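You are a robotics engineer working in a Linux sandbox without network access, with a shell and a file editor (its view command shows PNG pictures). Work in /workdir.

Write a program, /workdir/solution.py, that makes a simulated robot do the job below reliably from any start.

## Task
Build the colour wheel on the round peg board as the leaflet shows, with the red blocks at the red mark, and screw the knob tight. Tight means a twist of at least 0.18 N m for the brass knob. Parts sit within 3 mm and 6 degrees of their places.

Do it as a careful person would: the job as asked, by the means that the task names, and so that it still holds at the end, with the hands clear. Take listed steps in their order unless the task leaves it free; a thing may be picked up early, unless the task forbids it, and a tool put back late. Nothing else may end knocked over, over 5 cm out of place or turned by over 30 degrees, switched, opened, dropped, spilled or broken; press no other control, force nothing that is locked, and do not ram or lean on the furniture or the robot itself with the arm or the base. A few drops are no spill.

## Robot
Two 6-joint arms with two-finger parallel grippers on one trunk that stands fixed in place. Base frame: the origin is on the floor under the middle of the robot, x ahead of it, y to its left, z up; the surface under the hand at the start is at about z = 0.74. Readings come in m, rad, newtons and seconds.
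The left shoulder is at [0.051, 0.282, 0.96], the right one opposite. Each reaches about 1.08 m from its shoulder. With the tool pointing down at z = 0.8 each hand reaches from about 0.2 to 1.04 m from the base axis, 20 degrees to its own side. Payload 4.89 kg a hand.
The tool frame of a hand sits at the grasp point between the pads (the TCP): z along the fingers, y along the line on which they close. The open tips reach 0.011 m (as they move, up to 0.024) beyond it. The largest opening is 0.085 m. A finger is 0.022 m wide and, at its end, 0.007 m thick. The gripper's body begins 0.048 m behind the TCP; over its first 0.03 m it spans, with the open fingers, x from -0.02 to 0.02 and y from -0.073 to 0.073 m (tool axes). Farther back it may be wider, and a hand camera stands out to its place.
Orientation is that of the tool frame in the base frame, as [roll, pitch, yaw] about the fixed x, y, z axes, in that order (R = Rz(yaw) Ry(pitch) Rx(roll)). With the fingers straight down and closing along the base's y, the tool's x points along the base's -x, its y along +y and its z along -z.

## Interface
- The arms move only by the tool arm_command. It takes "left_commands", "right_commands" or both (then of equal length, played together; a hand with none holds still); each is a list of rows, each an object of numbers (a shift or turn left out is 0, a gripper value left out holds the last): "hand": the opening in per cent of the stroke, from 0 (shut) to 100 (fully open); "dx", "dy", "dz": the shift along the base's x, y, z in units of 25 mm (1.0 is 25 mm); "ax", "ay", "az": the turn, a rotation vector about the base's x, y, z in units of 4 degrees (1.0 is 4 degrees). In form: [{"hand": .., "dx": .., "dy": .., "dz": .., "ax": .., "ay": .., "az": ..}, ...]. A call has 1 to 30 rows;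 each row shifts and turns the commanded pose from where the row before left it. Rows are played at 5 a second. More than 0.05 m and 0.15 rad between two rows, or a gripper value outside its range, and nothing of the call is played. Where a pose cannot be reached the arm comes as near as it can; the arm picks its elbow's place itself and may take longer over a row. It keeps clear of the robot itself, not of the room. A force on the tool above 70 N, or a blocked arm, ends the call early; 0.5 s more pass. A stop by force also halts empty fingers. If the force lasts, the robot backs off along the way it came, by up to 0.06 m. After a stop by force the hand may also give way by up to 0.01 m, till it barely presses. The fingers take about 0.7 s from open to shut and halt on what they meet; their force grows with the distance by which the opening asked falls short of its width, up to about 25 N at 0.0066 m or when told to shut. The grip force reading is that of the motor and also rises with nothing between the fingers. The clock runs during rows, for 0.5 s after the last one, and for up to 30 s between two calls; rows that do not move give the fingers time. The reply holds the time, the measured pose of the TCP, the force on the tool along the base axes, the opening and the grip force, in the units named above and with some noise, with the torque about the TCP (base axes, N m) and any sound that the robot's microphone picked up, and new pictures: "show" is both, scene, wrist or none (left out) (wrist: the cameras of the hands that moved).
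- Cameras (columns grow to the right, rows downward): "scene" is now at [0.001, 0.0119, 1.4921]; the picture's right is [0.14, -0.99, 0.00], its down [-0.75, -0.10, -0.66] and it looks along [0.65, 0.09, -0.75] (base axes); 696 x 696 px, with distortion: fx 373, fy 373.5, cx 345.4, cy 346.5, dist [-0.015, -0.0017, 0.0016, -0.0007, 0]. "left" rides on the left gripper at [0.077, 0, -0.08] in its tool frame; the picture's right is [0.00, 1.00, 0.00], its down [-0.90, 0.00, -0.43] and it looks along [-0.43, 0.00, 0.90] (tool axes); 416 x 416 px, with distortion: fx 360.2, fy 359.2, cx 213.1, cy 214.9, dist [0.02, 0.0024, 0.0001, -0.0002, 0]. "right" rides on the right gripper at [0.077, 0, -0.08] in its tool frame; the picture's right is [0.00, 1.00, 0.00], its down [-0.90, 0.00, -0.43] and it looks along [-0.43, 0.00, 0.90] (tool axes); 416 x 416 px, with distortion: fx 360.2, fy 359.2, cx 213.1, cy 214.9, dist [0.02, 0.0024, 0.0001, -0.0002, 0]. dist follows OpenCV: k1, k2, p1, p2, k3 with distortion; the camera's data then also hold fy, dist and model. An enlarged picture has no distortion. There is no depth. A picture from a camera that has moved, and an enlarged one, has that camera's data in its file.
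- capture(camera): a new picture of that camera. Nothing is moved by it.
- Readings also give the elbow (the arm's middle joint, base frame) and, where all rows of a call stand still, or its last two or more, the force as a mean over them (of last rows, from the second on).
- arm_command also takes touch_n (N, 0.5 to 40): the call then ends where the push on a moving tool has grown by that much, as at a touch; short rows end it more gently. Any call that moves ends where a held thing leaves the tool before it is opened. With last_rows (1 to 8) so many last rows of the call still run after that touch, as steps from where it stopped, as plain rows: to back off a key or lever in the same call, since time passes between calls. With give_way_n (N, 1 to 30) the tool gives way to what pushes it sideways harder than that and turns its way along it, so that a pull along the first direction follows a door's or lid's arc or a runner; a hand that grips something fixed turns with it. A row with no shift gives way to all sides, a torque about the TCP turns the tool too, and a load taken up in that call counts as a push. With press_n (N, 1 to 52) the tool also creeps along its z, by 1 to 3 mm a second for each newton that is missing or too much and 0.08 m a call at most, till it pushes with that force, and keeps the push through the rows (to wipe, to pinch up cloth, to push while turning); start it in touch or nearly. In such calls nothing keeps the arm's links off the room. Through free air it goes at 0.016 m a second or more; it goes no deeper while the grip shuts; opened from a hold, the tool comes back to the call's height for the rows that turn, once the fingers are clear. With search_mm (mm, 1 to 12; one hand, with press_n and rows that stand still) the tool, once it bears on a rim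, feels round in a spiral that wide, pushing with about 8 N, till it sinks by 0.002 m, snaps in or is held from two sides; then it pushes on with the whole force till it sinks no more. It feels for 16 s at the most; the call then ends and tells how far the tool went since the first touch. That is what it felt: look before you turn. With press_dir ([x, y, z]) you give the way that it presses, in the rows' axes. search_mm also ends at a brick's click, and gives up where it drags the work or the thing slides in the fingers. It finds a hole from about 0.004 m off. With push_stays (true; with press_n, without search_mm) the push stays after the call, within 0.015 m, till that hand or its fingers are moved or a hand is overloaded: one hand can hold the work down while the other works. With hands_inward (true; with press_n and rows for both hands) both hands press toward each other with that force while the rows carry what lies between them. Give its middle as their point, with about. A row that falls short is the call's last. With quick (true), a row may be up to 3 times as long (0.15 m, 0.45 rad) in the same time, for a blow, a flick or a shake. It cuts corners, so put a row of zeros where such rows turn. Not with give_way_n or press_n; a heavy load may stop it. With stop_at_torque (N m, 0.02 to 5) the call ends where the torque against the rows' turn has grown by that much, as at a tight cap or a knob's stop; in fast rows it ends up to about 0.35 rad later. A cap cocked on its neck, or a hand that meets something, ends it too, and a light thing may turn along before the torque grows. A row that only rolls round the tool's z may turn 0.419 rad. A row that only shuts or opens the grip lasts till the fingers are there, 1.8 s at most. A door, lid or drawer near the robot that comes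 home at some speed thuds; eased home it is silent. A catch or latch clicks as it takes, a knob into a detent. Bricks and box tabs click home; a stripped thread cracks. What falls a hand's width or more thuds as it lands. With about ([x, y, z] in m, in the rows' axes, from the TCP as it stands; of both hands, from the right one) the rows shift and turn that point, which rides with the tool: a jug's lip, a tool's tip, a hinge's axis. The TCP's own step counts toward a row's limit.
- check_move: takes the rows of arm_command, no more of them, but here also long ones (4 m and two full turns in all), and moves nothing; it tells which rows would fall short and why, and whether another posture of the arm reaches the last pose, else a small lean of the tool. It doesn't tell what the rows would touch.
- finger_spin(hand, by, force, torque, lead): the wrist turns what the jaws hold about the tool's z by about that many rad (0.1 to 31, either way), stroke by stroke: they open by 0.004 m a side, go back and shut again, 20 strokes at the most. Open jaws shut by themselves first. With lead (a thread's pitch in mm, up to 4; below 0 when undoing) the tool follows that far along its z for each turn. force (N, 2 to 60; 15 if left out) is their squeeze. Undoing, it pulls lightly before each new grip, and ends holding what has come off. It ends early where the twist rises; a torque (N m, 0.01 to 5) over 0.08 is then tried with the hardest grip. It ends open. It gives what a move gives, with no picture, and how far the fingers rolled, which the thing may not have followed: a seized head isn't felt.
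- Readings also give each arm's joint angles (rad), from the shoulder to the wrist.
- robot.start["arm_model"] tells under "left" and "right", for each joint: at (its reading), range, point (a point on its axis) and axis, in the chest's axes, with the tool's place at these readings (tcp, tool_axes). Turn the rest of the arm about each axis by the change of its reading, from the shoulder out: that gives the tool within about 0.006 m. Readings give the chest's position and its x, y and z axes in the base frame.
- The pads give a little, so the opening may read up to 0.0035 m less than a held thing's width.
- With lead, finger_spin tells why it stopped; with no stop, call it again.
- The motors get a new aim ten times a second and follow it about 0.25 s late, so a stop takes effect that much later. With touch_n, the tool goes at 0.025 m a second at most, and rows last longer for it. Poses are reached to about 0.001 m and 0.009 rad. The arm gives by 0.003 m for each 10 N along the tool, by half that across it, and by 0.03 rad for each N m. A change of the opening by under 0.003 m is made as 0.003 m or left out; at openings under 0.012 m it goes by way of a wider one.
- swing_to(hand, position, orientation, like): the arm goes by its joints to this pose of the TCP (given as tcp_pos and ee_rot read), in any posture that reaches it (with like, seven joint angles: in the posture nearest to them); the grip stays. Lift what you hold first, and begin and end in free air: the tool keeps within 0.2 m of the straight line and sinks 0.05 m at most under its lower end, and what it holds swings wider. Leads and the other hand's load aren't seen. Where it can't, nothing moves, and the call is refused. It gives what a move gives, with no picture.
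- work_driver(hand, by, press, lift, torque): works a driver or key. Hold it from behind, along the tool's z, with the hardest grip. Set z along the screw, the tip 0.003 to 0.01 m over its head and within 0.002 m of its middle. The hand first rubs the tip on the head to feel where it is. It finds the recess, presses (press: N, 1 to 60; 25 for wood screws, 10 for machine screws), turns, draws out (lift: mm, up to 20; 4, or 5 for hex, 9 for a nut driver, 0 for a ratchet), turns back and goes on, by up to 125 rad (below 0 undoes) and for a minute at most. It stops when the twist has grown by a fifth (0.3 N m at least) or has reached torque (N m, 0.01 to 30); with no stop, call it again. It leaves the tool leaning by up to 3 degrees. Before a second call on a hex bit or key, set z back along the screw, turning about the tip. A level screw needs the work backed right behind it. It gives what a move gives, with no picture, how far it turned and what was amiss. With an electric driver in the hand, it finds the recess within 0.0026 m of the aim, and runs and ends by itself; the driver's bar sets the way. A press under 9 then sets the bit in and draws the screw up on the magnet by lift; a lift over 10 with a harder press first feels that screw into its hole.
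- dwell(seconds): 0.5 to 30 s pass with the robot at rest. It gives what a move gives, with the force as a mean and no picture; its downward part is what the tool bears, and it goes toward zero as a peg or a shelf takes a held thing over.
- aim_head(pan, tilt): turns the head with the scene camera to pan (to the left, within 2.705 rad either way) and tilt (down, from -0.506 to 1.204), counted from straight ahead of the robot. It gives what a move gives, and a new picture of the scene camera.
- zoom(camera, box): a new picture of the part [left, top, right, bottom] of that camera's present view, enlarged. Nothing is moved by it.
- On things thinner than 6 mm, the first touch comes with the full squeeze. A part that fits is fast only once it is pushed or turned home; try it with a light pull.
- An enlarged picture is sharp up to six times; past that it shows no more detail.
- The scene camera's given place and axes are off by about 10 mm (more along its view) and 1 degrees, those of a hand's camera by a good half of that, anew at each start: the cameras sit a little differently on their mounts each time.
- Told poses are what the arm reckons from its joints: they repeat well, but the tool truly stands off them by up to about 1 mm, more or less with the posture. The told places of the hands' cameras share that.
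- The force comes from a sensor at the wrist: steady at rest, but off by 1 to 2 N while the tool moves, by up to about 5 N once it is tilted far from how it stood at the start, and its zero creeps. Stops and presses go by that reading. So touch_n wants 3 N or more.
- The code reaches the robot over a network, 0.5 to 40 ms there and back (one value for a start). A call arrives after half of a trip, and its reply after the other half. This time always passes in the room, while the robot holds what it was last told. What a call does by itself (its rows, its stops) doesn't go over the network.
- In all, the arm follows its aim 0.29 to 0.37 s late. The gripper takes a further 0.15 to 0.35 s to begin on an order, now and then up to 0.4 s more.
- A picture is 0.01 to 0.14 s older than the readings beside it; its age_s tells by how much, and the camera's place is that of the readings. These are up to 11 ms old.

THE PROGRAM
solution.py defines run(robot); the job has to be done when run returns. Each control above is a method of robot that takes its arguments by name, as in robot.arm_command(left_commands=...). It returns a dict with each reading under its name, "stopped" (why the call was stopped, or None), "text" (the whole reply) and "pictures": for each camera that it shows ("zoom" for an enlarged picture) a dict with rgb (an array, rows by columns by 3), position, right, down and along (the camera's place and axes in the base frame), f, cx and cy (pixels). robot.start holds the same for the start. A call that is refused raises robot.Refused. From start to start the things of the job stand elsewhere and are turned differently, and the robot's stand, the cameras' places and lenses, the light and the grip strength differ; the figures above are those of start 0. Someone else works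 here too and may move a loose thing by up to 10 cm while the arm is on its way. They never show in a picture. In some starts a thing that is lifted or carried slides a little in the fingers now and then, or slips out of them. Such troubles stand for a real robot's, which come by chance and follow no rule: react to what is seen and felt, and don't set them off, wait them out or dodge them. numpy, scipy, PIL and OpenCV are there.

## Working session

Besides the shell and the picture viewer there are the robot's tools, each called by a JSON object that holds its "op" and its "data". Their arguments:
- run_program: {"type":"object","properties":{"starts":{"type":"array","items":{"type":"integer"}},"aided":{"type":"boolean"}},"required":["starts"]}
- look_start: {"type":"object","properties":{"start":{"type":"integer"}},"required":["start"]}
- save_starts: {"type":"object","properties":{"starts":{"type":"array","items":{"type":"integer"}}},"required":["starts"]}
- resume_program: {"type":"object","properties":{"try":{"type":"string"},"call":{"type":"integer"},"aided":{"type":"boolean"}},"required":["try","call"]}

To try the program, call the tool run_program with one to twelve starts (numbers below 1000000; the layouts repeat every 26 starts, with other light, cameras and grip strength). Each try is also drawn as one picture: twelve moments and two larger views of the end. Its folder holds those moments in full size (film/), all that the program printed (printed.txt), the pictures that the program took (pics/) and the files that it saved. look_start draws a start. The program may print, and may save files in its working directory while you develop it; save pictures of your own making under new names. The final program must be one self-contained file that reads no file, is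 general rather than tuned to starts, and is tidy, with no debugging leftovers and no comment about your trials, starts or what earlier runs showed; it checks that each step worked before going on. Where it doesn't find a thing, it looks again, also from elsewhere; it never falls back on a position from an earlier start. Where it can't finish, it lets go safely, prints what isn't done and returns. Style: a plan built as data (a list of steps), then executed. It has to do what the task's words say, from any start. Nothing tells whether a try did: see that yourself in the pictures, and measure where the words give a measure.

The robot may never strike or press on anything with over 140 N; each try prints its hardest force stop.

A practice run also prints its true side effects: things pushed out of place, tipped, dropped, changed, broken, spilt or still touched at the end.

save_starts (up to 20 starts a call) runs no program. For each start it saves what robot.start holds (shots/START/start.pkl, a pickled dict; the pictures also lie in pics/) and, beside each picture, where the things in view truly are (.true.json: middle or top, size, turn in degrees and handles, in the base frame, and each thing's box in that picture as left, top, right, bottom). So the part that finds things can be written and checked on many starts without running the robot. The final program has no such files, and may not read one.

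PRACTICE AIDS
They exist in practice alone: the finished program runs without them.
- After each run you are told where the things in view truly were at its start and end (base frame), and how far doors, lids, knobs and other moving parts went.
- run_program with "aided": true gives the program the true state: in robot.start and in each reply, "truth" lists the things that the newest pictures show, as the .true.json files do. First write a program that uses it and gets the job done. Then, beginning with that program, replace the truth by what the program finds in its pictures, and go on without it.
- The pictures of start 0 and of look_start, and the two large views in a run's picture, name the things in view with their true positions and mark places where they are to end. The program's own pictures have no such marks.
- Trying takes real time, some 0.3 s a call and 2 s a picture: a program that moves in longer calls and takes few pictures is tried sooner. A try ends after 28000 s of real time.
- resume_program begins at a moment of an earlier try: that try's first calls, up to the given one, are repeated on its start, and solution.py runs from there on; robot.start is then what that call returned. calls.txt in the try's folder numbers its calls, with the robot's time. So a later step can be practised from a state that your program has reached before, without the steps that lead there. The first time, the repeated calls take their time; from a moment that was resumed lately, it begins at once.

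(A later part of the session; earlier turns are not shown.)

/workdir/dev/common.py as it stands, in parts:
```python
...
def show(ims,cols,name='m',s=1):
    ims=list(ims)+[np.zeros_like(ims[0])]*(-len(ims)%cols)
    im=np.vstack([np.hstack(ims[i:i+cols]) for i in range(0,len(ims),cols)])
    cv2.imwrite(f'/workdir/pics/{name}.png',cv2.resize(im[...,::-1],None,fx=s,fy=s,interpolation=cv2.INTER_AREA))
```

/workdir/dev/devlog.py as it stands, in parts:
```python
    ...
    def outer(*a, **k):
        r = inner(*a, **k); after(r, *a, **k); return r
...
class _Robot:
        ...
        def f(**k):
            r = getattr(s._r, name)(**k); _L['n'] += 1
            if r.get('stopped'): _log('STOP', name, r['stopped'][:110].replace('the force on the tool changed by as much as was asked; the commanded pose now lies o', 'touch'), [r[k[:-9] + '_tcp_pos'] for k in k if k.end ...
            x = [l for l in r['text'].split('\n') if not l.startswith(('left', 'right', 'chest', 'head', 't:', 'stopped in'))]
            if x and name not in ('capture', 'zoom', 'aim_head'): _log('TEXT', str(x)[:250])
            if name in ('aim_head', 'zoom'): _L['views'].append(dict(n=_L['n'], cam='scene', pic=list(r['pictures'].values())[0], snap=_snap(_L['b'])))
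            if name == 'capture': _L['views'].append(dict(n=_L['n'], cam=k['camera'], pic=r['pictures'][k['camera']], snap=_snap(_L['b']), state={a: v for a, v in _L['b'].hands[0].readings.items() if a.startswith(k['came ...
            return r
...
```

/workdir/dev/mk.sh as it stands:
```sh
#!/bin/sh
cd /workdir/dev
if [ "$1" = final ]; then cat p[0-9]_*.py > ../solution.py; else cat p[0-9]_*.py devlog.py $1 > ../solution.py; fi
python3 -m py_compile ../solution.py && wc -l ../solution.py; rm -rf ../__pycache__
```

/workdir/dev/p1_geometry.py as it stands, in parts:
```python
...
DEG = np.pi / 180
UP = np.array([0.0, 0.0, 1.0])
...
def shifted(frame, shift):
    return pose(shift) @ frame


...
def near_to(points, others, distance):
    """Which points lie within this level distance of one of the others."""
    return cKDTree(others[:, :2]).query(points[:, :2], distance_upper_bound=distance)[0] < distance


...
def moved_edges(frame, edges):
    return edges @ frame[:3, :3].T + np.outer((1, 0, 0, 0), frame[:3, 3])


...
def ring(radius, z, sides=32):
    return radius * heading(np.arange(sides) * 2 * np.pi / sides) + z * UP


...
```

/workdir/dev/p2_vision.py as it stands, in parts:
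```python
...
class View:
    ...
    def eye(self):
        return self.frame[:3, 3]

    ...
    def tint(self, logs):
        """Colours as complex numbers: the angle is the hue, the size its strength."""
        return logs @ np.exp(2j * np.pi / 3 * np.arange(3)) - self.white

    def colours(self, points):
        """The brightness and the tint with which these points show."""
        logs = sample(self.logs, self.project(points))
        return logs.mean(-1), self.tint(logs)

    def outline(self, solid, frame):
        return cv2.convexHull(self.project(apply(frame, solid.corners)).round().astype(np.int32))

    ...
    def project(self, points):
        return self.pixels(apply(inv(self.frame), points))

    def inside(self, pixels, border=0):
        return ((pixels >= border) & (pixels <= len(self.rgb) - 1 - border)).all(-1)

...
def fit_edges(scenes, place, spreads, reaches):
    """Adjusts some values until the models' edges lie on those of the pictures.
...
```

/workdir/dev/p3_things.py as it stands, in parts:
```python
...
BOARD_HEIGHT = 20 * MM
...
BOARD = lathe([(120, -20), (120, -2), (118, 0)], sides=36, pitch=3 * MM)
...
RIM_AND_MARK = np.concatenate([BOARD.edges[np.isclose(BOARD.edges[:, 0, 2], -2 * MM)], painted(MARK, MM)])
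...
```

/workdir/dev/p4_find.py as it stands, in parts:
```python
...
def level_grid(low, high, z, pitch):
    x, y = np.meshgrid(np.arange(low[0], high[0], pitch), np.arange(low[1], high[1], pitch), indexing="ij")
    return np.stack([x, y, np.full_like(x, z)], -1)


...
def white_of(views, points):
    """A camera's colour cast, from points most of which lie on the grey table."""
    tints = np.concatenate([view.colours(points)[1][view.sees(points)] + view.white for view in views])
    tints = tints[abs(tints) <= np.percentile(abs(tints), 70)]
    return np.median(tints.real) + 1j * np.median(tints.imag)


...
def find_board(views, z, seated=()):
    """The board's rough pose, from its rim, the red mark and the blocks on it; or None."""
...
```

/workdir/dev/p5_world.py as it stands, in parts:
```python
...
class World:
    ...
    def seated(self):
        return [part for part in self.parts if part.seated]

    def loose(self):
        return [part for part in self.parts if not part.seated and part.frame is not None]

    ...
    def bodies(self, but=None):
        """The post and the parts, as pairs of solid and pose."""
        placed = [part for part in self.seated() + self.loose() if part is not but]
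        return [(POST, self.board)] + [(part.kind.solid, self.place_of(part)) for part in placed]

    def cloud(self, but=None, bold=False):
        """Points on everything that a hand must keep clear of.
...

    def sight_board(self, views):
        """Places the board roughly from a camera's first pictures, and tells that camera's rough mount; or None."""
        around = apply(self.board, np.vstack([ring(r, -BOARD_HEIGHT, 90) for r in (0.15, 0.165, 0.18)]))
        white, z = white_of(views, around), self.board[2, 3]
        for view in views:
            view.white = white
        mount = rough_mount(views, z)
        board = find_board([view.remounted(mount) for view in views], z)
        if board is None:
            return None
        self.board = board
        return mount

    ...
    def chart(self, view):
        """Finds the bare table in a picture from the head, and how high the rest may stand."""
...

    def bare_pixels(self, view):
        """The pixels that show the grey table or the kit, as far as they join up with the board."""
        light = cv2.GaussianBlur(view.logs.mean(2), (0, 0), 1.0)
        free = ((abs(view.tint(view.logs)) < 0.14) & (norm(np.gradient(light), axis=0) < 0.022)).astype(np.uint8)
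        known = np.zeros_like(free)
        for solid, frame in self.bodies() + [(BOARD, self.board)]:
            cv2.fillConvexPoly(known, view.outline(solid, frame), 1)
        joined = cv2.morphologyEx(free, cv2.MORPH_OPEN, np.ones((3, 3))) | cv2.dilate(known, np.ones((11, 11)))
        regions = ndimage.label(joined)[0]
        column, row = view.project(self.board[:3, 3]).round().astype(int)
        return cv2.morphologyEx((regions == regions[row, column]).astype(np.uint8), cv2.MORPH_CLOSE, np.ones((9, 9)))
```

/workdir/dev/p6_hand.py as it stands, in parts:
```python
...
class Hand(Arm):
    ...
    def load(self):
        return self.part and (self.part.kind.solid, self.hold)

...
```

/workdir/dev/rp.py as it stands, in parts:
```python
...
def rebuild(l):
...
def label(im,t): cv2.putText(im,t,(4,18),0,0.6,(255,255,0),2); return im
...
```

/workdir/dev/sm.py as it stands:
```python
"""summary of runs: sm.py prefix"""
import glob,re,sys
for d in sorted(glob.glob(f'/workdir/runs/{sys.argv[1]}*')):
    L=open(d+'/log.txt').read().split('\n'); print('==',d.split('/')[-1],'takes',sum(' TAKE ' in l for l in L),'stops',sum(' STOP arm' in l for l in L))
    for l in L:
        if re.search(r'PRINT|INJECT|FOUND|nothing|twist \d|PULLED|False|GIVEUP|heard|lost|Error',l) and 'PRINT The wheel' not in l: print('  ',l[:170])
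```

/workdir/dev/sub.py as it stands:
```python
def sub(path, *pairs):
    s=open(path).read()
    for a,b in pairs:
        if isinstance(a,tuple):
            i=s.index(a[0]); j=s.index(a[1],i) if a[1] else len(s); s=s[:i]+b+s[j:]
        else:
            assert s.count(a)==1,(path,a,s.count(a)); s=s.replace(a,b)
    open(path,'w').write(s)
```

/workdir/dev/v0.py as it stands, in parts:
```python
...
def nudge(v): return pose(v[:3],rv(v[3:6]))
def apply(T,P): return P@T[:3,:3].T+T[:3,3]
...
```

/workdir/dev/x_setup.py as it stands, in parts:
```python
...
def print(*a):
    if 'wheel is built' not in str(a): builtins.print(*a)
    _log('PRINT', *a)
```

View /workdir/pics/m.png

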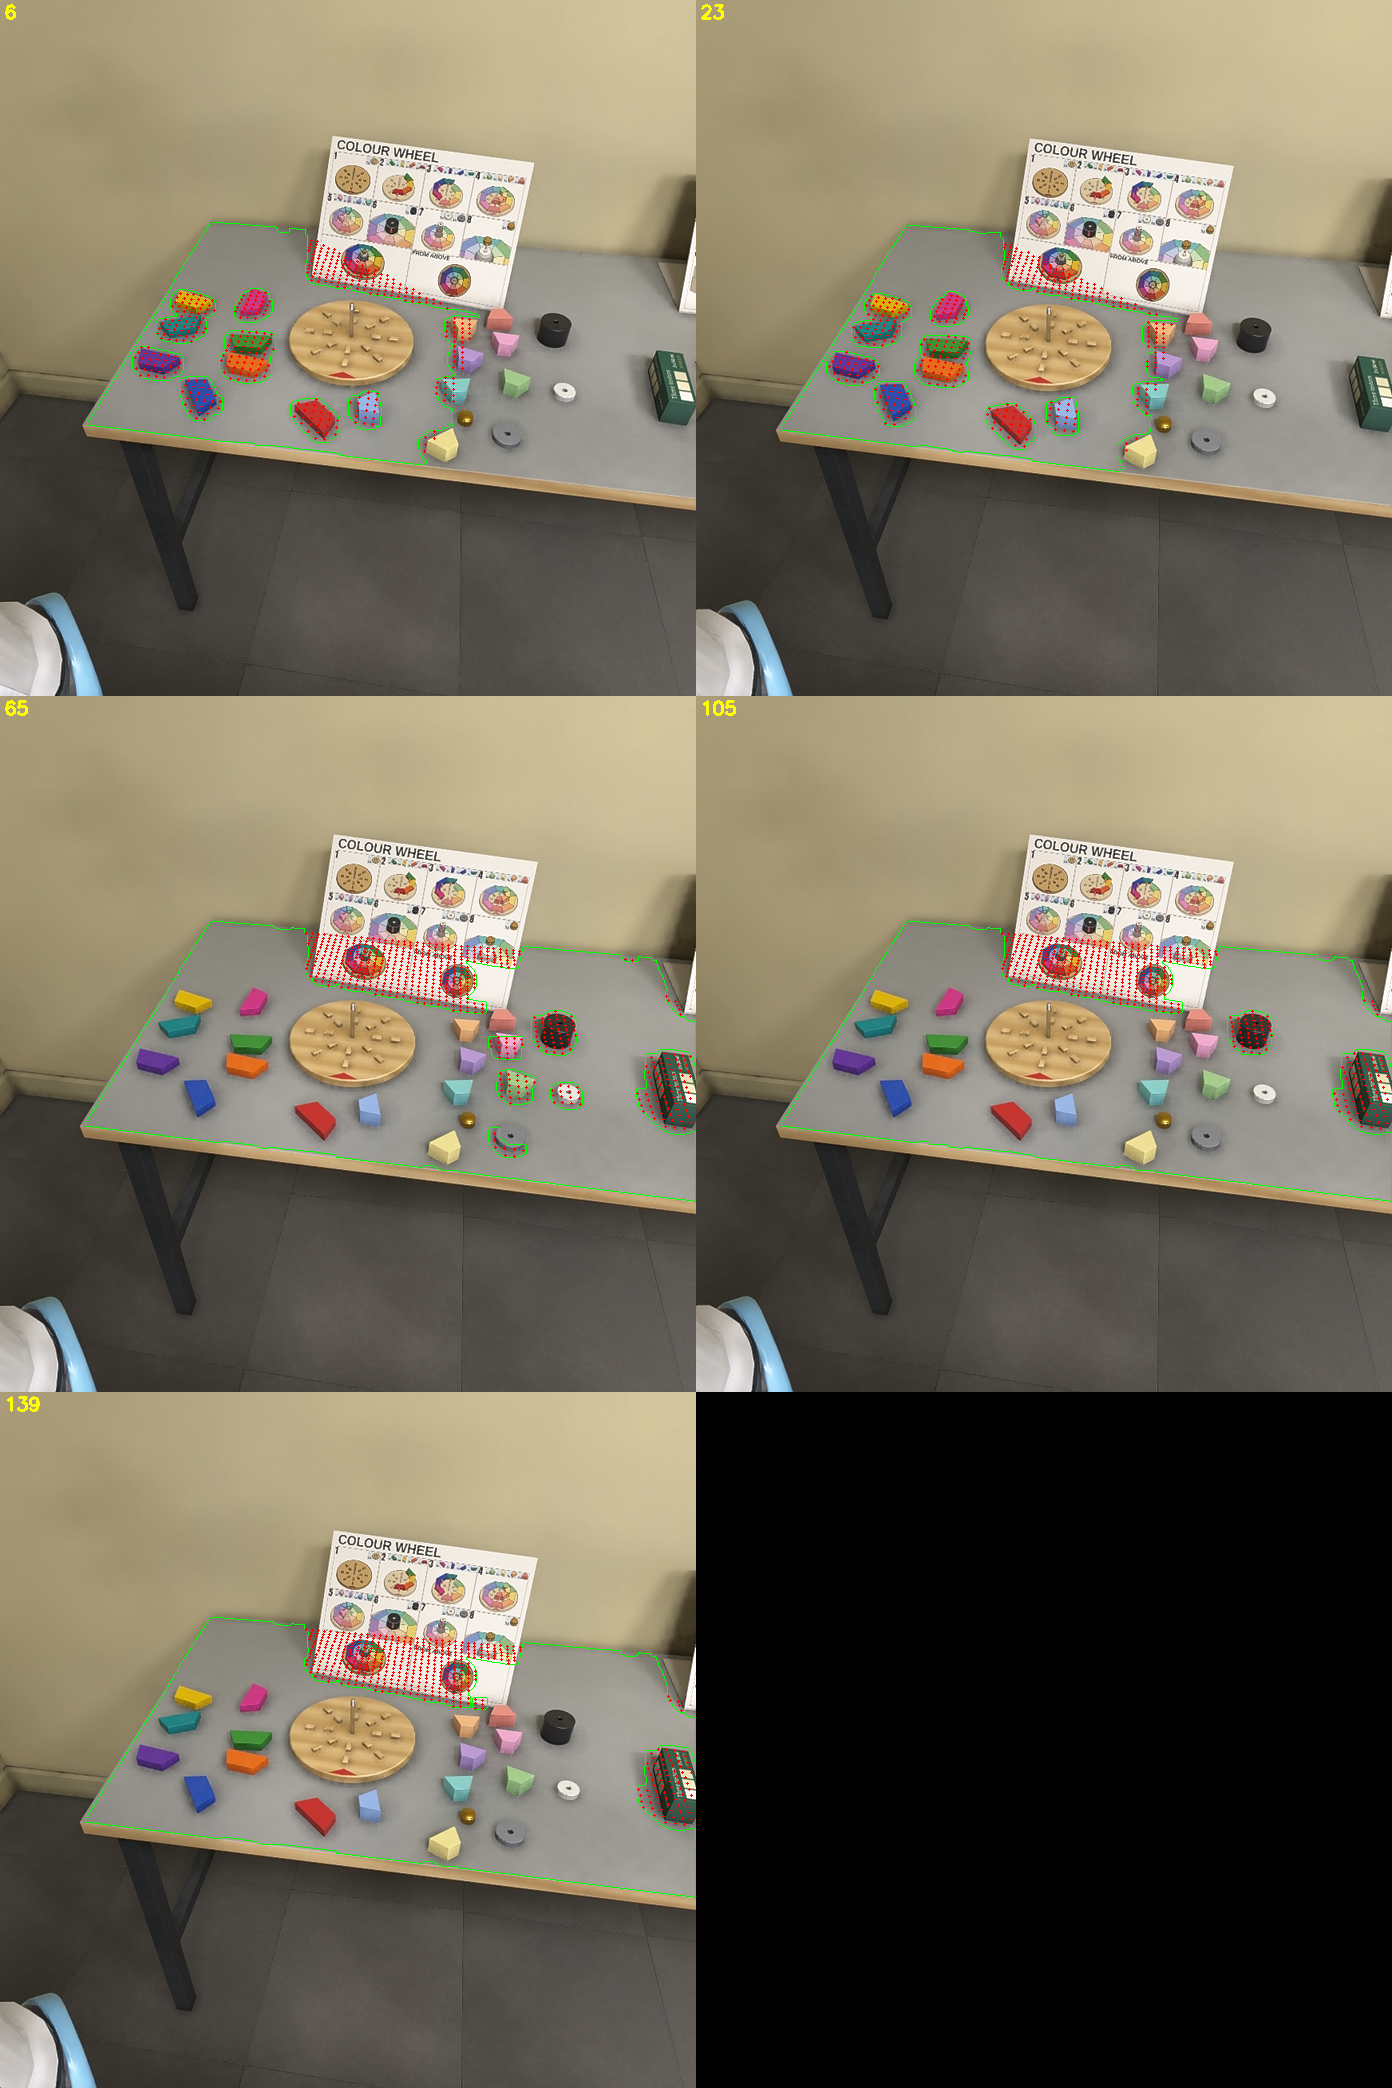

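```bash
cd /workdir/dev; python3 - <<'E'
from sub import sub
sub('p5_world.py',(('    def bare_pixels',None),'''    def bare_pixels(self, view):
        """The pixels that show the kit or the grey table, as far as they join up with the table beside the board."""
        light = cv2.GaussianBlur(view.logs.mean(2), (0, 0), 1.0)
        light -= np.median(view.colours(self.beside_board())[0])
        free = (abs(view.tint(view.logs)) < 0.14) & (norm(np.gradient(light), axis=0) < 0.022) & (light < 0.27)
        known = np.zeros(free.shape, np.uint8)
        for solid, frame in self.bodies() + [(BOARD, self.board)]:
            cv2.fillConvexPoly(known, view.outline(solid, frame), 1)
        regions = ndimage.label(ndimage.binary_opening(free, np.ones((3, 3))) | cv2.dilate(known, np.ones((11, 11))))[0]
        lane = view.project(self.board[:3, 3] + np.outer(np.arange(-0.45, 0.45, 0.01), (0, 1, 0)))
        lane = tuple(lane[view.inside(lane)].round().astype(int).T[::-1])
        seeds = regions[lane][(known[lane] > 0) | (light[lane] > -0.2)]
        return cv2.morphologyEx(np.isin(regions, seeds[seeds > 0]).astype(np.uint8), cv2.MORPH_CLOSE, np.ones((9, 9)))
'''),
("""        around = apply(self.board, np.vstack([ring(r, -BOARD_HEIGHT, 90) for r in (0.15, 0.165, 0.18)]))
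        white, z = white_of(views, around), self.board[2, 3]
""","""        white, z = white_of(views, self.beside_board()), self.board[2, 3]
"""),
("    def sight_board(","""    def beside_board(self):
        return apply(self.board, np.vstack([ring(r, -BOARD_HEIGHT, 90) for r in (0.15, 0.165, 0.18)]))

    def sight_board("""))
E
cat > h8.py <<'E'
"""chart montage: h8.py index"""
from b12 import *
ims=[]
for d in sorted(glob.glob('/workdir/runs/'+(sys.argv[2] if len(sys.argv)>2 else '')+'*')):
    if not glob.glob(d+'/views0.pkl') or 'CAL left' not in open(d+'/log.txt').read(): continue
    L=pickle.load(open(d+'/views0.pkl','rb')); Z=[l for l in L if l['cam']=='scene'][1::2]
    l=Z[1] if sys.argv[1]=='first' else next((l for l in Z if all(f is not None for _,f,_ in l['snap']['parts'])),Z[-1])
    l['pic']['rgb']=cv2.imdecode(l['pic']['rgb'],1)
    w,view,_=rebuild(l); point=w.board[:3,3]-BOARD_HEIGHT*UP
    view.white=white_of([view],level_grid(point-(.15,.4,0),point+(.15,.4,0),point[2],.01).reshape(-1,3))
    seen=find_board([view],w.board[2,3],w.seated()); camera=view.told if seen is None else shifted(view.told,(w.board-seen)[:3,3])
    edges=np.concatenate([moved_edges(w.board,RIM_AND_MARK)]+[moved_edges(p.frame,p.kind.solid.edges[::2]) for p in w.loose()])
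    fit_edges([(view,edges,())],lambda v:[(camera@nudge(v),np.eye(4))],[.01,.01,.02]+[DEG]*3,(22,16,10,6,3,2)); w.chart(view)
    im=view.rgb.astype(np.uint8).copy(); cv2.drawContours(im,cv2.findContours(w.bare_pixels(view),1,1)[0],-1,(0,255,0),2)
    for p in view.project(w.clutter[w.clutter[:,2]>w.level+.28]*(1,1,0)+w.level*UP): cv2.circle(im,tuple(p.round().astype(int).tolist()),2,(255,0,0),-1)
    ims.append(label(im[150:540].copy(),d[-7:]))
show(ims,4,s=.6)
E
python3 h8.py last
```

```text
(no output)
```

View /workdir/pics/m.png

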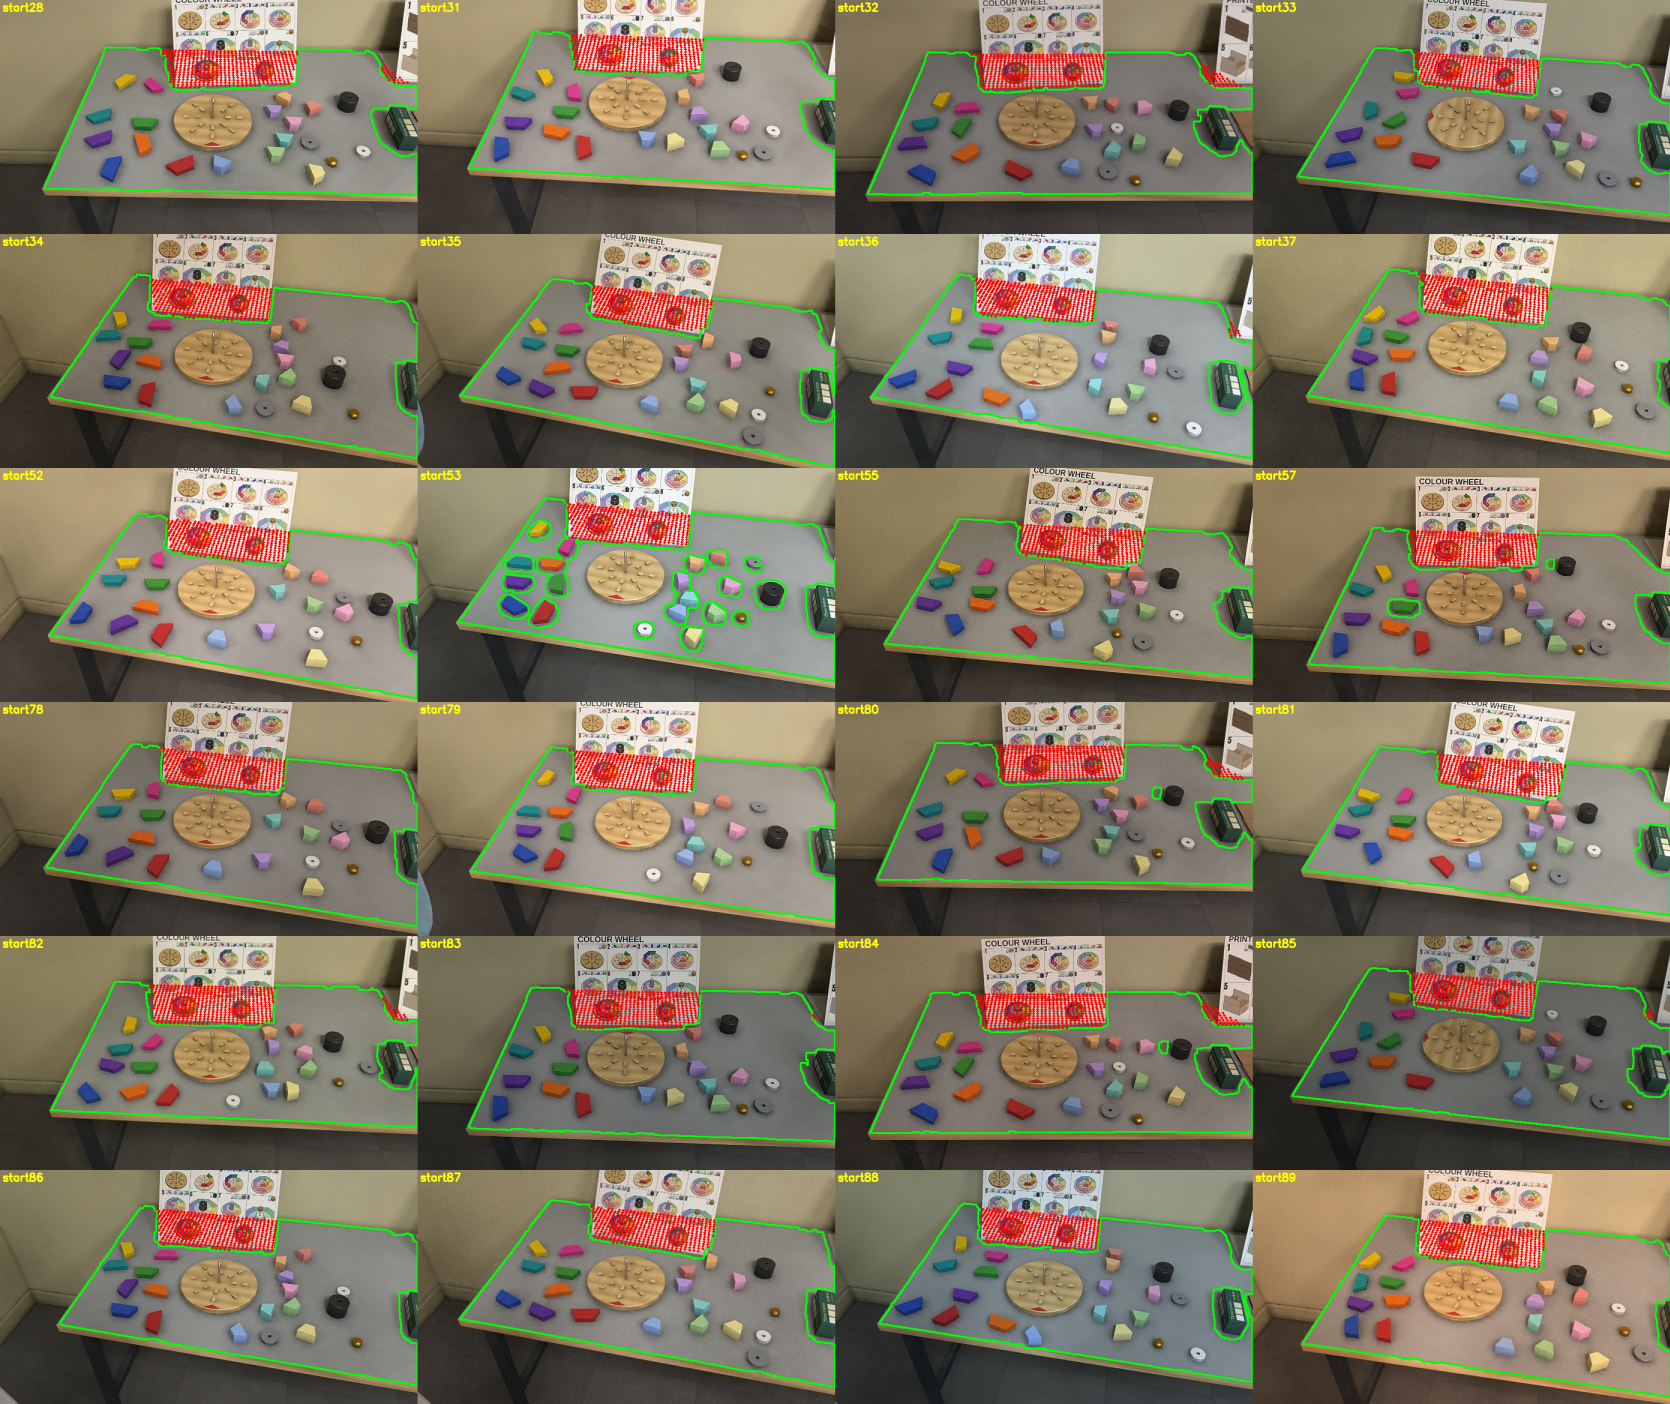

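```bash
cd /workdir/dev; python3 - <<'E'
from sub import sub
sub('h8.py',("    im=view.rgb","""    t=np.median(view.colours(w.beside_board())[0]); fl=view.colours(np.array([(.5,w.board[1,3]+y,.74) for y in np.arange(-.2,.3,.02)]))[0]-t; tb=view.colours(w.bare[~near_to(w.bare,w.cloud()[len(w.clutter):],.025)])[0]-t
    tall=w.clutter[w.clutter[:,2]>w.level+.28]
    print(d[-7:],'floor max %.2f table %.2f..%.2f'%(fl.max(),*np.percentile(tb,(.5,99))),w.top.min(0)[:2],w.top.max(0)[:2],'tall',len(tall),'%.2f'%(tall[:,0].min()-w.board[0,3]))
    im=view.rgb"""))
E
python3 h8.py first
```

```text
start28 floor max -0.59 table -0.24..0.11 [ 0.57 -0.7 ] [1.25 0.42] tall 531 0.19
start31 floor max -0.46 table -0.21..0.14 [ 0.62 -0.6 ] [1.31 0.44] tall 489 0.16
start32 floor max -0.67 table -0.26..0.14 [ 0.56 -0.7 ] [1.25 0.45] tall 518 0.17
start33 floor max -0.84 table -0.27..0.07 [ 0.57 -0.55] [1.23 0.53] tall 470 0.18
start34 floor max -0.78 table -0.30..0.08 [ 0.54 -0.49] [1.22 0.57] tall 458 0.20
start35 floor max -0.68 table -0.33..0.11 [ 0.57 -0.39] [1.25 0.65] tall 440 0.19
start36 floor max -0.66 table -0.26..0.07 [ 0.57 -0.49] [1.23 0.59] tall 465 0.21
start37 floor max -0.62 table -0.29..0.08 [ 0.6  -0.51] [1.26 0.53] tall 499 0.16
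start52 floor max -0.63 table -0.27..0.09 [ 0.59 -0.51] [1.26 0.56] tall 447 0.18
start53 floor max -0.59 table -0.29..0.08 [ 0.63 -0.45] [1.32 0.59] tall 489 0.17
start55 floor max -0.56 table -0.30..0.11 [ 0.63 -0.55] [1.31 0.51] tall 484 0.16
start57 floor max -0.57 table -0.22..0.17 [ 0.57 -0.66] [1.23 0.42] tall 518 0.17
start78 floor max -0.66 table -0.24..0.08 [ 0.59 -0.46] [1.26 0.57] tall 459 0.18
start79 floor max -0.77 table -0.30..0.08 [ 0.56 -0.55] [1.23 0.56] tall 470 0.17
start80 floor max -0.49 table -0.28..0.16 [ 0.6  -0.67] [1.28 0.45] tall 530 0.19
start81 floor max -0.54 table -0.27..0.10 [ 0.63 -0.54] [1.29 0.53] tall 490 0.16
start82 floor max -0.62 table -0.29..0.09 [ 0.62 -0.66] [1.29 0.47] tall 564 0.18
start83 floor max -0.65 table -0.19..0.11 [ 0.56 -0.64] [1.23 0.44] tall 495 0.16
start84 floor max -0.73 table -0.24..0.13 [ 0.56 -0.69] [1.22 0.45] tall 517 0.17
start85 floor max -0.63 table -0.29..0.08 [ 0.6  -0.54] [1.28 0.54] tall 479 0.19
start86 floor max -0.68 table -0.31..0.08 [ 0.59 -0.49] [1.26 0.56] tall 451 0.19
start87 floor max -0.70 table -0.25..0.10 [ 0.59 -0.42] [1.25 0.62] tall 462 0.20
start88 floor max -0.68 table -0.28..0.08 [ 0.59 -0.51] [1.25 0.59] tall 469 0.21
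start89 floor max -0.63 table -0.30..0.08 [ 0.59 -0.49] [1.25 0.54] tall 495 0.16
```

```bash
cd /workdir/dev; python3 - <<'E'
from sub import sub
sub('p5_world.py',("""        free = (abs(view.tint(view.logs)) < 0.14) & (norm(np.gradient(light), axis=0) < 0.022) & (light < 0.27)
""","""        plain = (abs(view.tint(view.logs)) < 0.14) & (norm(np.gradient(light), axis=0) < 0.022)
        free = plain & (light > -0.42) & (light < 0.27)
"""))
E
python3 h8.py first 029_start8 | head -4; ./mk.sh
```

```text
start80 floor max -0.49 table -0.28..0.16 [ 0.6  -0.67] [1.28 0.45] tall 530 0.19
start81 floor max -0.54 table -0.27..0.10 [ 0.63 -0.54] [1.29 0.53] tall 490 0.16
start82 floor max -0.62 table -0.26..0.09 [ 0.62 -0.66] [1.29 0.47] tall 582 0.18
start83 floor max -0.65 table -0.19..0.11 [ 0.56 -0.64] [1.23 0.44] tall 495 0.16
2048 ../solution.py
```

{"op": "run_program", "data": {"starts": [12,13,14,15]}}

```text
start 12: the program ran to its end; ended at 931 s after 475 calls; force stops 0; side effects: none; picture: runs/030_start12/film.png
truly, at the start (base frame, m): round peg board middle [0.889, 0.182, 0.79], turned -83.0 degrees; deep red block middle [0.685, 0.364, 0.749], turned 42.0 degrees; deep orange block middle [0.805, 0.399, 0.749], turned -103.0 degrees; deep yellow block middle [1.057, 0.51, 0.749], turned -27.0 degrees; deep green block middle [0.895, 0.39, 0.749], turned -108.0 degrees; deep teal block middle [0.893, 0.511, 0.749], turned -13.0 degrees; deep blue block middle [0.687, 0.479, 0.749], turned 159.0 degrees; deep purple block middle [0.749, 0.566, 0.749], turned -165.0 degrees; deep pink block middle [1.009, 0.407, 0.749], turned 138.0 degrees; pale red block middle [0.999, -0.103, 0.755], turned -103.0 degrees; pale orange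 block middle [1.004, -0.02, 0.755], turned -131.0 degrees; pale yellow block middle [0.793, -0.162, 0.755], turned -119.0 degrees; pale green block middle [0.81, -0.084, 0.755], turned 99.0 degrees; pale teal block middle [0.699, 0.023, 0.755], turned -69.0 degrees; pale blue block middle [0.69, -0.064, 0.755], turned -18.0 degrees; pale purple block middle [0.868, -0.001, 0.755], turned 69.0 degrees
truly, at the end (base frame, m): round peg board middle [0.887, 0.18, 0.79], turned -81.0 degrees; deep red block middle [0.806, 0.168, 0.769], turned 98.0 degrees; deep orange block middle [0.839, 0.115, 0.769], turned 143.0 degrees; deep yellow block middle [0.899, 0.1, 0.769], turned -171.0 degrees; deep green block middle [0.953, 0.132, 0.769], turned -127.0 degrees; deep teal block middle [0.968, 0.193, 0.769], turned -81.0 degrees; deep blue block middle [0.935, 0.246, 0.769], turned -36.0 degrees; deep purple block middle [0.874, 0.261, 0.769], turned 8.0 degrees; deep pink block middle [0.821, 0.229, 0.769], turned 54.0 degrees; pale red block middle [0.841, 0.173, 0.775], turned 98.0 degrees; pale orange block middle [0.86, 0.143, 0.775], turned 144.0 degrees; pale yellow block middle [0.893, 0.135, 0.775], turned -171.0 degrees; pale green block middle [0.924, 0.153, 0.775], turned -126.0 degrees; pale teal block middle [0.932, 0.188, 0.775], turned -81.0 degrees; pale blue block middle [0.914, 0.218, 0.775], turned -36.0 degrees; pale purple block middle [0.88, 0.226, 0.775], turned 8.0 degrees
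fit the pale pink block: the pale pink block has slid in the fingers
The wheel is built and the knob is tight.
cpu 37 s, robot 930 s, 475 calls

start 13: the program ran to its end; ended at 866 s after 448 calls; force stops 0; side effects: none; picture: runs/030_start13/film.png
truly, at the start (base frame, m): round peg board middle [0.851, 0.131, 0.79], turned -98.0 degrees; deep red block middle [0.676, 0.351, 0.749], turned 107.0 degrees; deep orange block middle [0.766, 0.352, 0.749], turned -81.0 degrees; deep yellow block middle [0.948, 0.454, 0.749], turned 10.0 degrees; deep green block middle [0.84, 0.364, 0.749], turned 115.0 degrees; deep teal block middle [0.814, 0.475, 0.749], turned 62.0 degrees; deep blue block middle [0.645, 0.499, 0.749], turned 132.0 degrees; deep purple block middle [0.727, 0.5, 0.749], turned 86.0 degrees; deep pink block middle [0.969, 0.37, 0.749], turned -95.0 degrees; pale red block middle [0.999, -0.204, 0.755], turned 52.0 degrees; pale orange block middle [0.967, -0.106, 0.755], turned 118.0 degrees; pale yellow block middle [0.676, -0.217, 0.755], turned -32.0 degrees; pale green block middle [0.757, -0.144, 0.755], turned 126.0 degrees; pale teal block middle [0.63, 0.028, 0.755], turned -56.0 degrees; pale blue block middle [0.647, -0.086, 0.755], turned -80.0 degrees; pale purple block middle [0.847, -0.057, 0.755], turned -69.0 degrees
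truly, at the end (base frame, m): round peg board middle [0.849, 0.131, 0.79], turned -99.0 degrees; deep red block middle [0.768, 0.144, 0.769], turned 81.0 degrees; deep orange block middle [0.783, 0.083, 0.769], turned 126.0 degrees; deep yellow block middle [0.836, 0.05, 0.769], turned 171.0 degrees; deep green block middle [0.896, 0.065, 0.769], turned -144.0 degrees; deep teal block middle [0.929, 0.118, 0.769], turned -99.0 degrees; deep blue block middle [0.915, 0.179, 0.769], turned -54.0 degrees; deep purple block middle [0.862, 0.212, 0.769], turned -9.0 degrees; deep pink block middle [0.801, 0.197, 0.769], turned 36.0 degrees; pale red block middle [0.803, 0.138, 0.775], turned 81.0 degrees; pale orange block middle [0.811, 0.104, 0.775], turned 126.0 degrees; pale yellow block middle [0.841, 0.085, 0.775], turned 171.0 degrees; pale green block middle [0.876, 0.093, 0.775], turned -143.0 degrees; pale teal block middle [0.895, 0.124, 0.775], turned -99.0 degrees; pale blue block middle [0.886, 0.158, 0.775], turned -54.0 degrees; pale purple block middle [0.856, 0.177, 0.775], turned -9.0 degrees
fit the pale orange block: the pale orange block has slid in the fingers
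The wheel is built and the knob is tight.
cpu 35 s, robot 866 s, 448 calls

start 14: the program ran to its end; ended at 918 s after 480 calls; force stops 0; side effects: none; picture: runs/030_start14/film.png
truly, at the start (base frame, m): round peg board middle [0.88, 0.07, 0.79], turned -90.0 degrees; deep red block middle [0.7, 0.284, 0.749], turned -96.0 degrees; deep orange block middle [0.704, 0.168, 0.749], turned -119.0 degrees; deep yellow block middle [1.017, 0.359, 0.749], turned 120.0 degrees; deep green block middle [0.849, 0.251, 0.749], turned -78.0 degrees; deep teal block middle [0.924, 0.391, 0.749], turned 86.0 degrees; deep blue block middle [0.704, 0.393, 0.749], turned 37.0 degrees; deep purple block middle [0.82, 0.45, 0.749], turned 146.0 degrees; deep pink block middle [0.934, 0.272, 0.749], turned 75.0 degrees; pale red block middle [0.897, -0.307, 0.755], turned -125.0 degrees; pale orange block middle [0.998, -0.164, 0.755], turned 140.0 degrees; pale yellow block middle [0.706, -0.249, 0.755], turned 61.0 degrees; pale green block middle [0.796, -0.191, 0.755], turned -36.0 degrees; pale teal block middle [0.808, -0.113, 0.755], turned 107.0 degrees; pale blue block middle [0.715, -0.015, 0.755], turned 120.0 degrees; pale purple block middle [0.917, -0.105, 0.755], turned -80.0 degrees
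truly, at the end (base frame, m): round peg board middle [0.88, 0.07, 0.79], turned -90.0 degrees; deep red block middle [0.798, 0.07, 0.769], turned 90.0 degrees; deep orange block middle [0.822, 0.012, 0.769], turned 135.0 degrees; deep yellow block middle [0.88, -0.011, 0.769], turned -180.0 degrees; deep green block middle [0.938, 0.013, 0.769], turned -135.0 degrees; deep teal block middle [0.962, 0.07, 0.769], turned -90.0 degrees; deep blue block middle [0.938, 0.129, 0.769], turned -45.0 degrees; deep purple block middle [0.88, 0.152, 0.769], turned 0.0 degrees; deep pink block middle [0.822, 0.128, 0.769], turned 45.0 degrees; pale red block middle [0.834, 0.07, 0.775], turned 90.0 degrees; pale orange block middle [0.848, 0.037, 0.775], turned 136.0 degrees; pale yellow block middle [0.88, 0.024, 0.775], turned -180.0 degrees; pale green block middle [0.913, 0.038, 0.775], turned -135.0 degrees; pale teal block middle [0.926, 0.07, 0.775], turned -90.0 degrees; pale blue block middle [0.913, 0.103, 0.775], turned -45.0 degrees; pale purple block middle [0.88, 0.117, 0.775], turned 0.0 degrees
fit the deep red block: stopped in row 2 (left hand): the held thing left the tool; the commanded pose is now the measured one
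fit the pale blue block: stopped in row 6 (left hand): the held thing left the tool; the commanded pose is now the measured one
fit the brass knob: stopped in row 5 (right hand): the held thing left the tool; the commanded pose is now the measured one
The wheel is built and the knob is tight.
cpu 45 s, robot 918 s, 480 calls

start 15: the program ran to its end; ended at 839 s after 433 calls; force stops 0; side effects: none; picture: runs/030_start15/film.png
truly, at the start (base frame, m): round peg board middle [0.83, 0.02, 0.79], turned -90.0 degrees; deep red block middle [0.637, 0.259, 0.749], turned 177.0 degrees; deep orange block middle [0.744, 0.238, 0.749], turned -107.0 degrees; deep yellow block middle [0.963, 0.31, 0.749], turned -67.0 degrees; deep green block middle [0.852, 0.239, 0.749], turned -103.0 degrees; deep teal block middle [0.866, 0.34, 0.749], turned 178.0 degrees; deep blue block middle [0.674, 0.361, 0.749], turned -114.0 degrees; deep purple block middle [0.777, 0.354, 0.749], turned -106.0 degrees; deep pink block middle [0.964, 0.203, 0.749], turned 31.0 degrees; pale red block middle [0.905, -0.23, 0.755], turned 3.0 degrees; pale orange block middle [0.89, -0.147, 0.755], turned -140.0 degrees; pale yellow block middle [0.703, -0.25, 0.755], turned -135.0 degrees; pale green block middle [0.769, -0.243, 0.755], turned 101.0 degrees; pale teal block middle [0.742, -0.143, 0.755], turned 71.0 degrees; pale blue block middle [0.656, -0.086, 0.755], turned 60.0 degrees; pale purple block middle [0.818, -0.158, 0.755], turned -118.0 degrees
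truly, at the end (base frame, m): round peg board middle [0.828, 0.021, 0.79], turned -91.0 degrees; deep red block middle [0.747, 0.021, 0.769], turned 90.0 degrees; deep orange block middle [0.77, -0.037, 0.769], turned 134.0 degrees; deep yellow block middle [0.828, -0.062, 0.769], turned 179.0 degrees; deep green block middle [0.886, -0.038, 0.769], turned -135.0 degrees; deep teal block middle [0.91, 0.019, 0.769], turned -91.0 degrees; deep blue block middle [0.887, 0.077, 0.769], turned -46.0 degrees; deep purple block middle [0.829, 0.102, 0.769], turned -1.0 degrees; deep pink block middle [0.771, 0.079, 0.769], turned 45.0 degrees; pale red block middle [0.782, 0.021, 0.775], turned 89.0 degrees; pale orange block middle [0.795, -0.012, 0.775], turned 134.0 degrees; pale yellow block middle [0.828, -0.026, 0.775], turned 179.0 degrees; pale green block middle [0.861, -0.013, 0.775], turned -135.0 degrees; pale teal block middle [0.875, 0.02, 0.775], turned -90.0 degrees; pale blue block middle [0.861, 0.053, 0.775], turned -46.0 degrees; pale purple block middle [0.829, 0.066, 0.775], turned -1.0 degrees
fit the deep yellow block: stopped in row 18 (left hand): the held thing left the tool; the commanded pose is now the measured one
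fit the pale purple block: the pale purple block has slid in the fingers
fit the pale pink block: stopped in row 11 (right hand): the held thing left the tool; the commanded pose is now the measured one
The wheel is built and the knob is tight.
cpu 41 s, robot 839 s, 433 calls
```

```bash
cd /workdir/dev; python3 sm.py 030 | grep -v "lost\|cpu" | cut -c1-130; ls ../runs/030_start12/film; python3 -c "
import cv2; print(cv2.imread('/workdir/runs/030_start12/film.png').shape)"
```

```text
== 030_start12 takes 27 stops 7
   [136 215s]   seat deep green block False 1 sup 0.99 n 104 [ 0.03 -0.19  2.6   1.66 -0.19 -0.66]
   [219 345s]   insert False 24.2 mm F [0.9, -0.1, -0.8] aim-tool [-0.14  0.03  0.  ] mm [ 0. -0.  0.] deg
   [361 588s] PRINT fit the pale pink block: the pale pink block has slid in the fingers
   [395 644s]   seat black hub False 1 sup 0.77 n 74 [-0.01  0.01  3.2  -2.05 -0.14 -0.01]
   [472 926s]   twist 0.31 [886.6 180.3 857.8]
== 030_start13 takes 24 stops 7
   [165 272s]   seat deep blue block False 1 sup 0.95 n 100 [-0.04 -0.27  1.15  1.97 -0.16  0.27]
   [219 358s] PRINT fit the pale orange block: the pale orange block has slid in the fingers
   [445 861s]   twist 0.24000000000000002 [849.7 131.4 857.8]
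== 030_start14 takes 28 stops 11
   [76 107s] PRINT fit the deep red block: stopped in row 2 (left hand): the held thing left the tool; the commanded pose is now t
   [84 115s] FOUND deep red block 4 (array([697.3 , 282.12, 748.48]), 'up+0')
   [205 306s]   seat deep pink block False 1 sup 1.00 n 105 [-0.12 -0.32  1.33  1.59 -1.42  0.23]
   [313 480s] PRINT fit the pale blue block: stopped in row 6 (left hand): the held thing left the tool; the commanded pose is now
   [321 488s] FOUND pale blue block 4 (array([723.16,  10.36, 756.46]), 'end+0')
   [425 674s] PRINT fit the brass knob: stopped in row 5 (right hand): the held thing left the tool; the commanded pose is now the
   [433 682s] FOUND brass knob 4 (array([ 705.97, -238.8 ,  751.48]), 'up+4')
   [477 913s]   twist 0.27 [880.1  70.6 856.6]
== 030_start15 takes 24 stops 6
   [103 142s] PRINT fit the deep yellow block: stopped in row 18 (left hand): the held thing left the tool; the commanded pose is 
   [111 149s] FOUND deep yellow block 4 (array([848.37, -17.31, 778.01]), 'up+1')
   [191 273s]   seat deep pink block False 1 sup 0.99 n 104 [-0.09 -0.15  1.57  1.63 -0.58  0.04]
   [223 334s]   insert False 33.3 mm F [0.7, 0.9, -0.3] aim-tool [-0.  0. -0.] mm [-0. -0. -0.] deg
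   [296 460s] PRINT fit the pale purple block: the pale purple block has slid in the fingers
   [325 502s] TEXT ['heard: thud']
   [325 506s] PRINT fit the pale pink block: stopped in row 11 (right hand): the held thing left the tool; the commanded pose is n
   [333 515s] FOUND pale pink block 4 (array([ 996.12, -179.74,  756.98]), 'short+0')
   [430 834s]   twist 0.27 [828.8  20.3 858.4]
00_0s.png
01_30s.png
02_71s.png
03_97s.png
04_130s.png
05_190s.png
06_288s.png
07_403s.png
08_552s.png
09_648s.png
10_814s.png
11_931s.png
(1000, 1280, 3)
```

View /workdir/runs/030_start14/film.png

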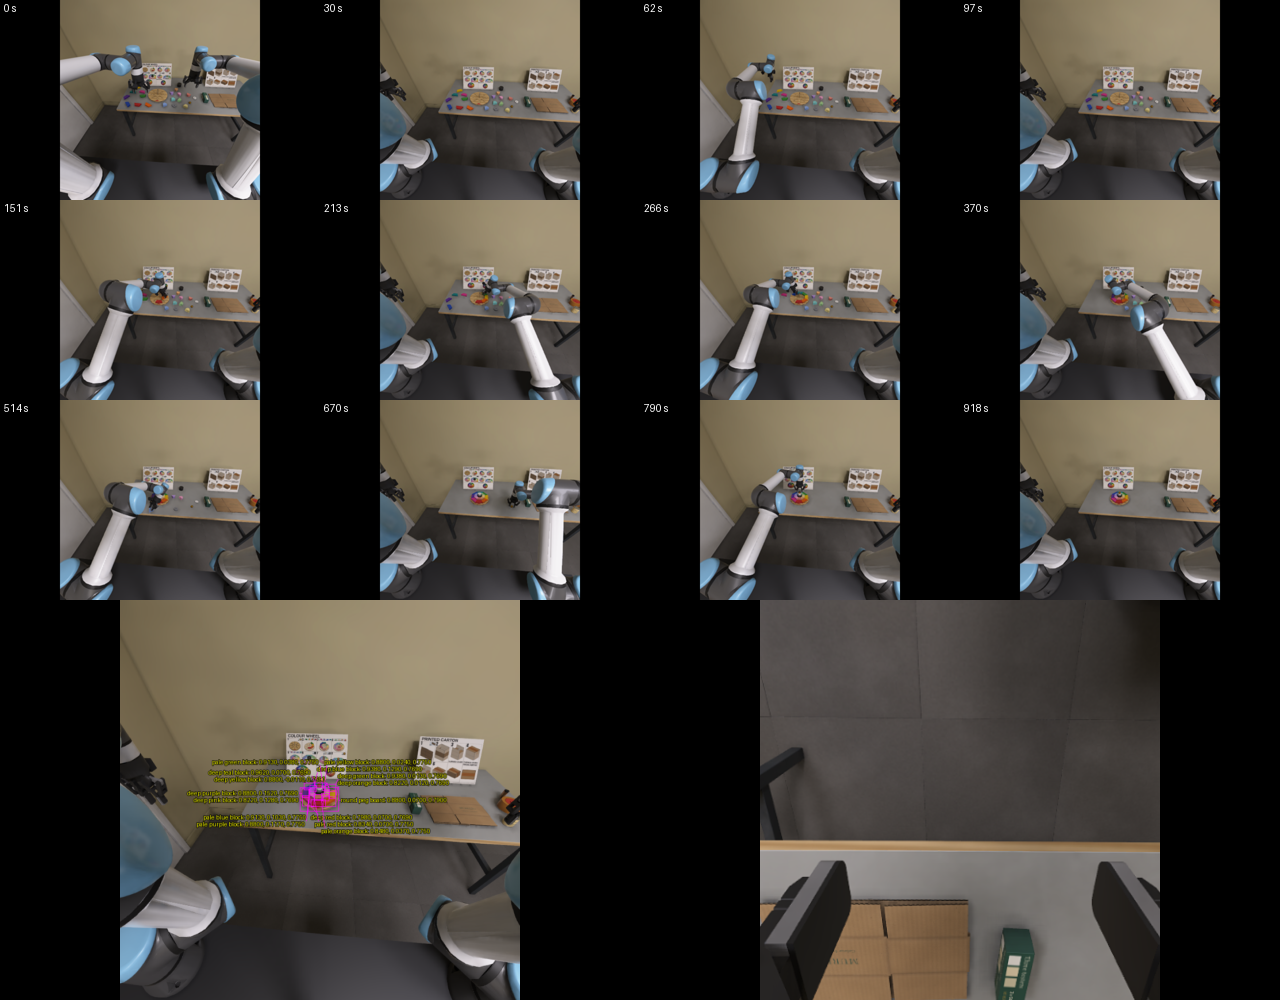

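```bash
cd /workdir/dev; ls ../runs/030_start13/ ../runs/030_start13/pics | head -24 | tr '\n' ' '; ls ../runs/030_start13/pics | tail -4;  tail -48 ../runs/030_start13/calls.txt | cut -c1-160 | head -16; tail -14 ../runs/030_start13/log.txt | cut -c1-260
cat > ends.py <<'E'
"""leaflet and last hand picture of each run: ends.py prefix"""
import glob,sys,cv2,numpy as np
ims=[]
for d in sorted(sum((glob.glob('/workdir/runs/%s*'%p) for p in sys.argv[1:]),[])):
    z=cv2.imread(sorted(glob.glob(d+'/pics/*zoom*.png'))[1])[110:340,300:560]
    h=cv2.imread(sorted([f for f in glob.glob(d+'/pics/*.png') if 'left' in f or 'right' in f],key=lambda f:int(f.split('/')[-1].split('_')[0]))[-1])
    im=np.hstack([cv2.resize(z,(416,416),interpolation=cv2.INTER_CUBIC),h]); cv2.putText(im,d.split('_')[-1],(420,20),0,.7,(0,255,255),2); ims.append(im)
ims+=[ims[0]*0]*(len(ims)%2)
cv2.imwrite('/workdir/pics/m.png',np.vstack([np.hstack(ims[i:i+2]) for i in range(0,len(ims),2)]))
E
python3 ends.py 030
```

```text
../runs/030_start13/: calls.txt film film.png log.txt pics printed.txt solution.py states.pkl views0.pkl views1.pkl  ../runs/030_start13/pics: 000_left.json 000_left.png 000_right.json 000_right.png 000_scene.json 000_scene.png 003_scene.json 003_scene.png 004_zoom.json 004_zoom.png 005_scene.json 451_left.json
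451_left.png
494_left.json
494_left.png
401 653.5 s arm_command
402 655.1 s arm_command
403 656.4 s arm_command
404 657.9 s arm_command
405 657.9 s capture
406 659.7 s arm_command
407 659.7 s capture
408 660.8 s arm_command
409 663.1 s arm_command
410 724.9 s finger_spin
411 793.7 s finger_spin
412 830.8 s finger_spin
413 832.9 s arm_command
414 834.1 s arm_command
415 835.0 s arm_command
416 835.9 s arm_command
[402 655s]   insert True 2.2 mm F [-2.4, 0.7, 0.2] aim-tool [ 0.14  0.08 -2.24] mm [0.11 0.01 0.03] deg
[405 658s]   board True [-0.74 -0.2   0.11] mm [0.   0.   0.03] deg sup 0.82 n 653
[405 658s]   seat brass knob True 1 sup 0.95 n 61 [ 0.28  0.08  0.08 -1.22  1.67  0.01]
[407 660s]   board True [-0.01  0.2   0.26] mm [0.   0.   0.01] deg sup 0.82 n 673
[407 660s]   seat brass knob True 1 sup 0.92 n 59 [ 0.29  0.09  0.14 -1.18  1.48  0.  ]
[410 663s] TEXT ['fingers rolled: 17.279', 'strokes: 6']
[411 725s] TEXT ['fingers rolled: 15.708', 'strokes: 6']
[412 794s] STOP finger_spin the twist at the wrist rose to the torque asked for []
[412 794s] TEXT ['fingers rolled: 4.311', 'strokes: 4', 'stopped: the twist at the wrist rose to the torque asked for']
[445 861s]   twist 0.24000000000000002 [849.7 131.4 857.8]
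[447 863s]   board True [ 0.12 -0.36 -0.65] mm [ 0.    0.   -0.18] deg sup 0.84 n 518
[447 863s]   seat brass knob True 1 sup 0.95 n 61 [ 0.02  0.01 -0.33 -0.3  -0.55 -0.03]
[448 866s] PRINT The wheel is built and the knob is tight.
[448 866s] PRINT cpu 35 s, robot 866 s, 448 calls
```

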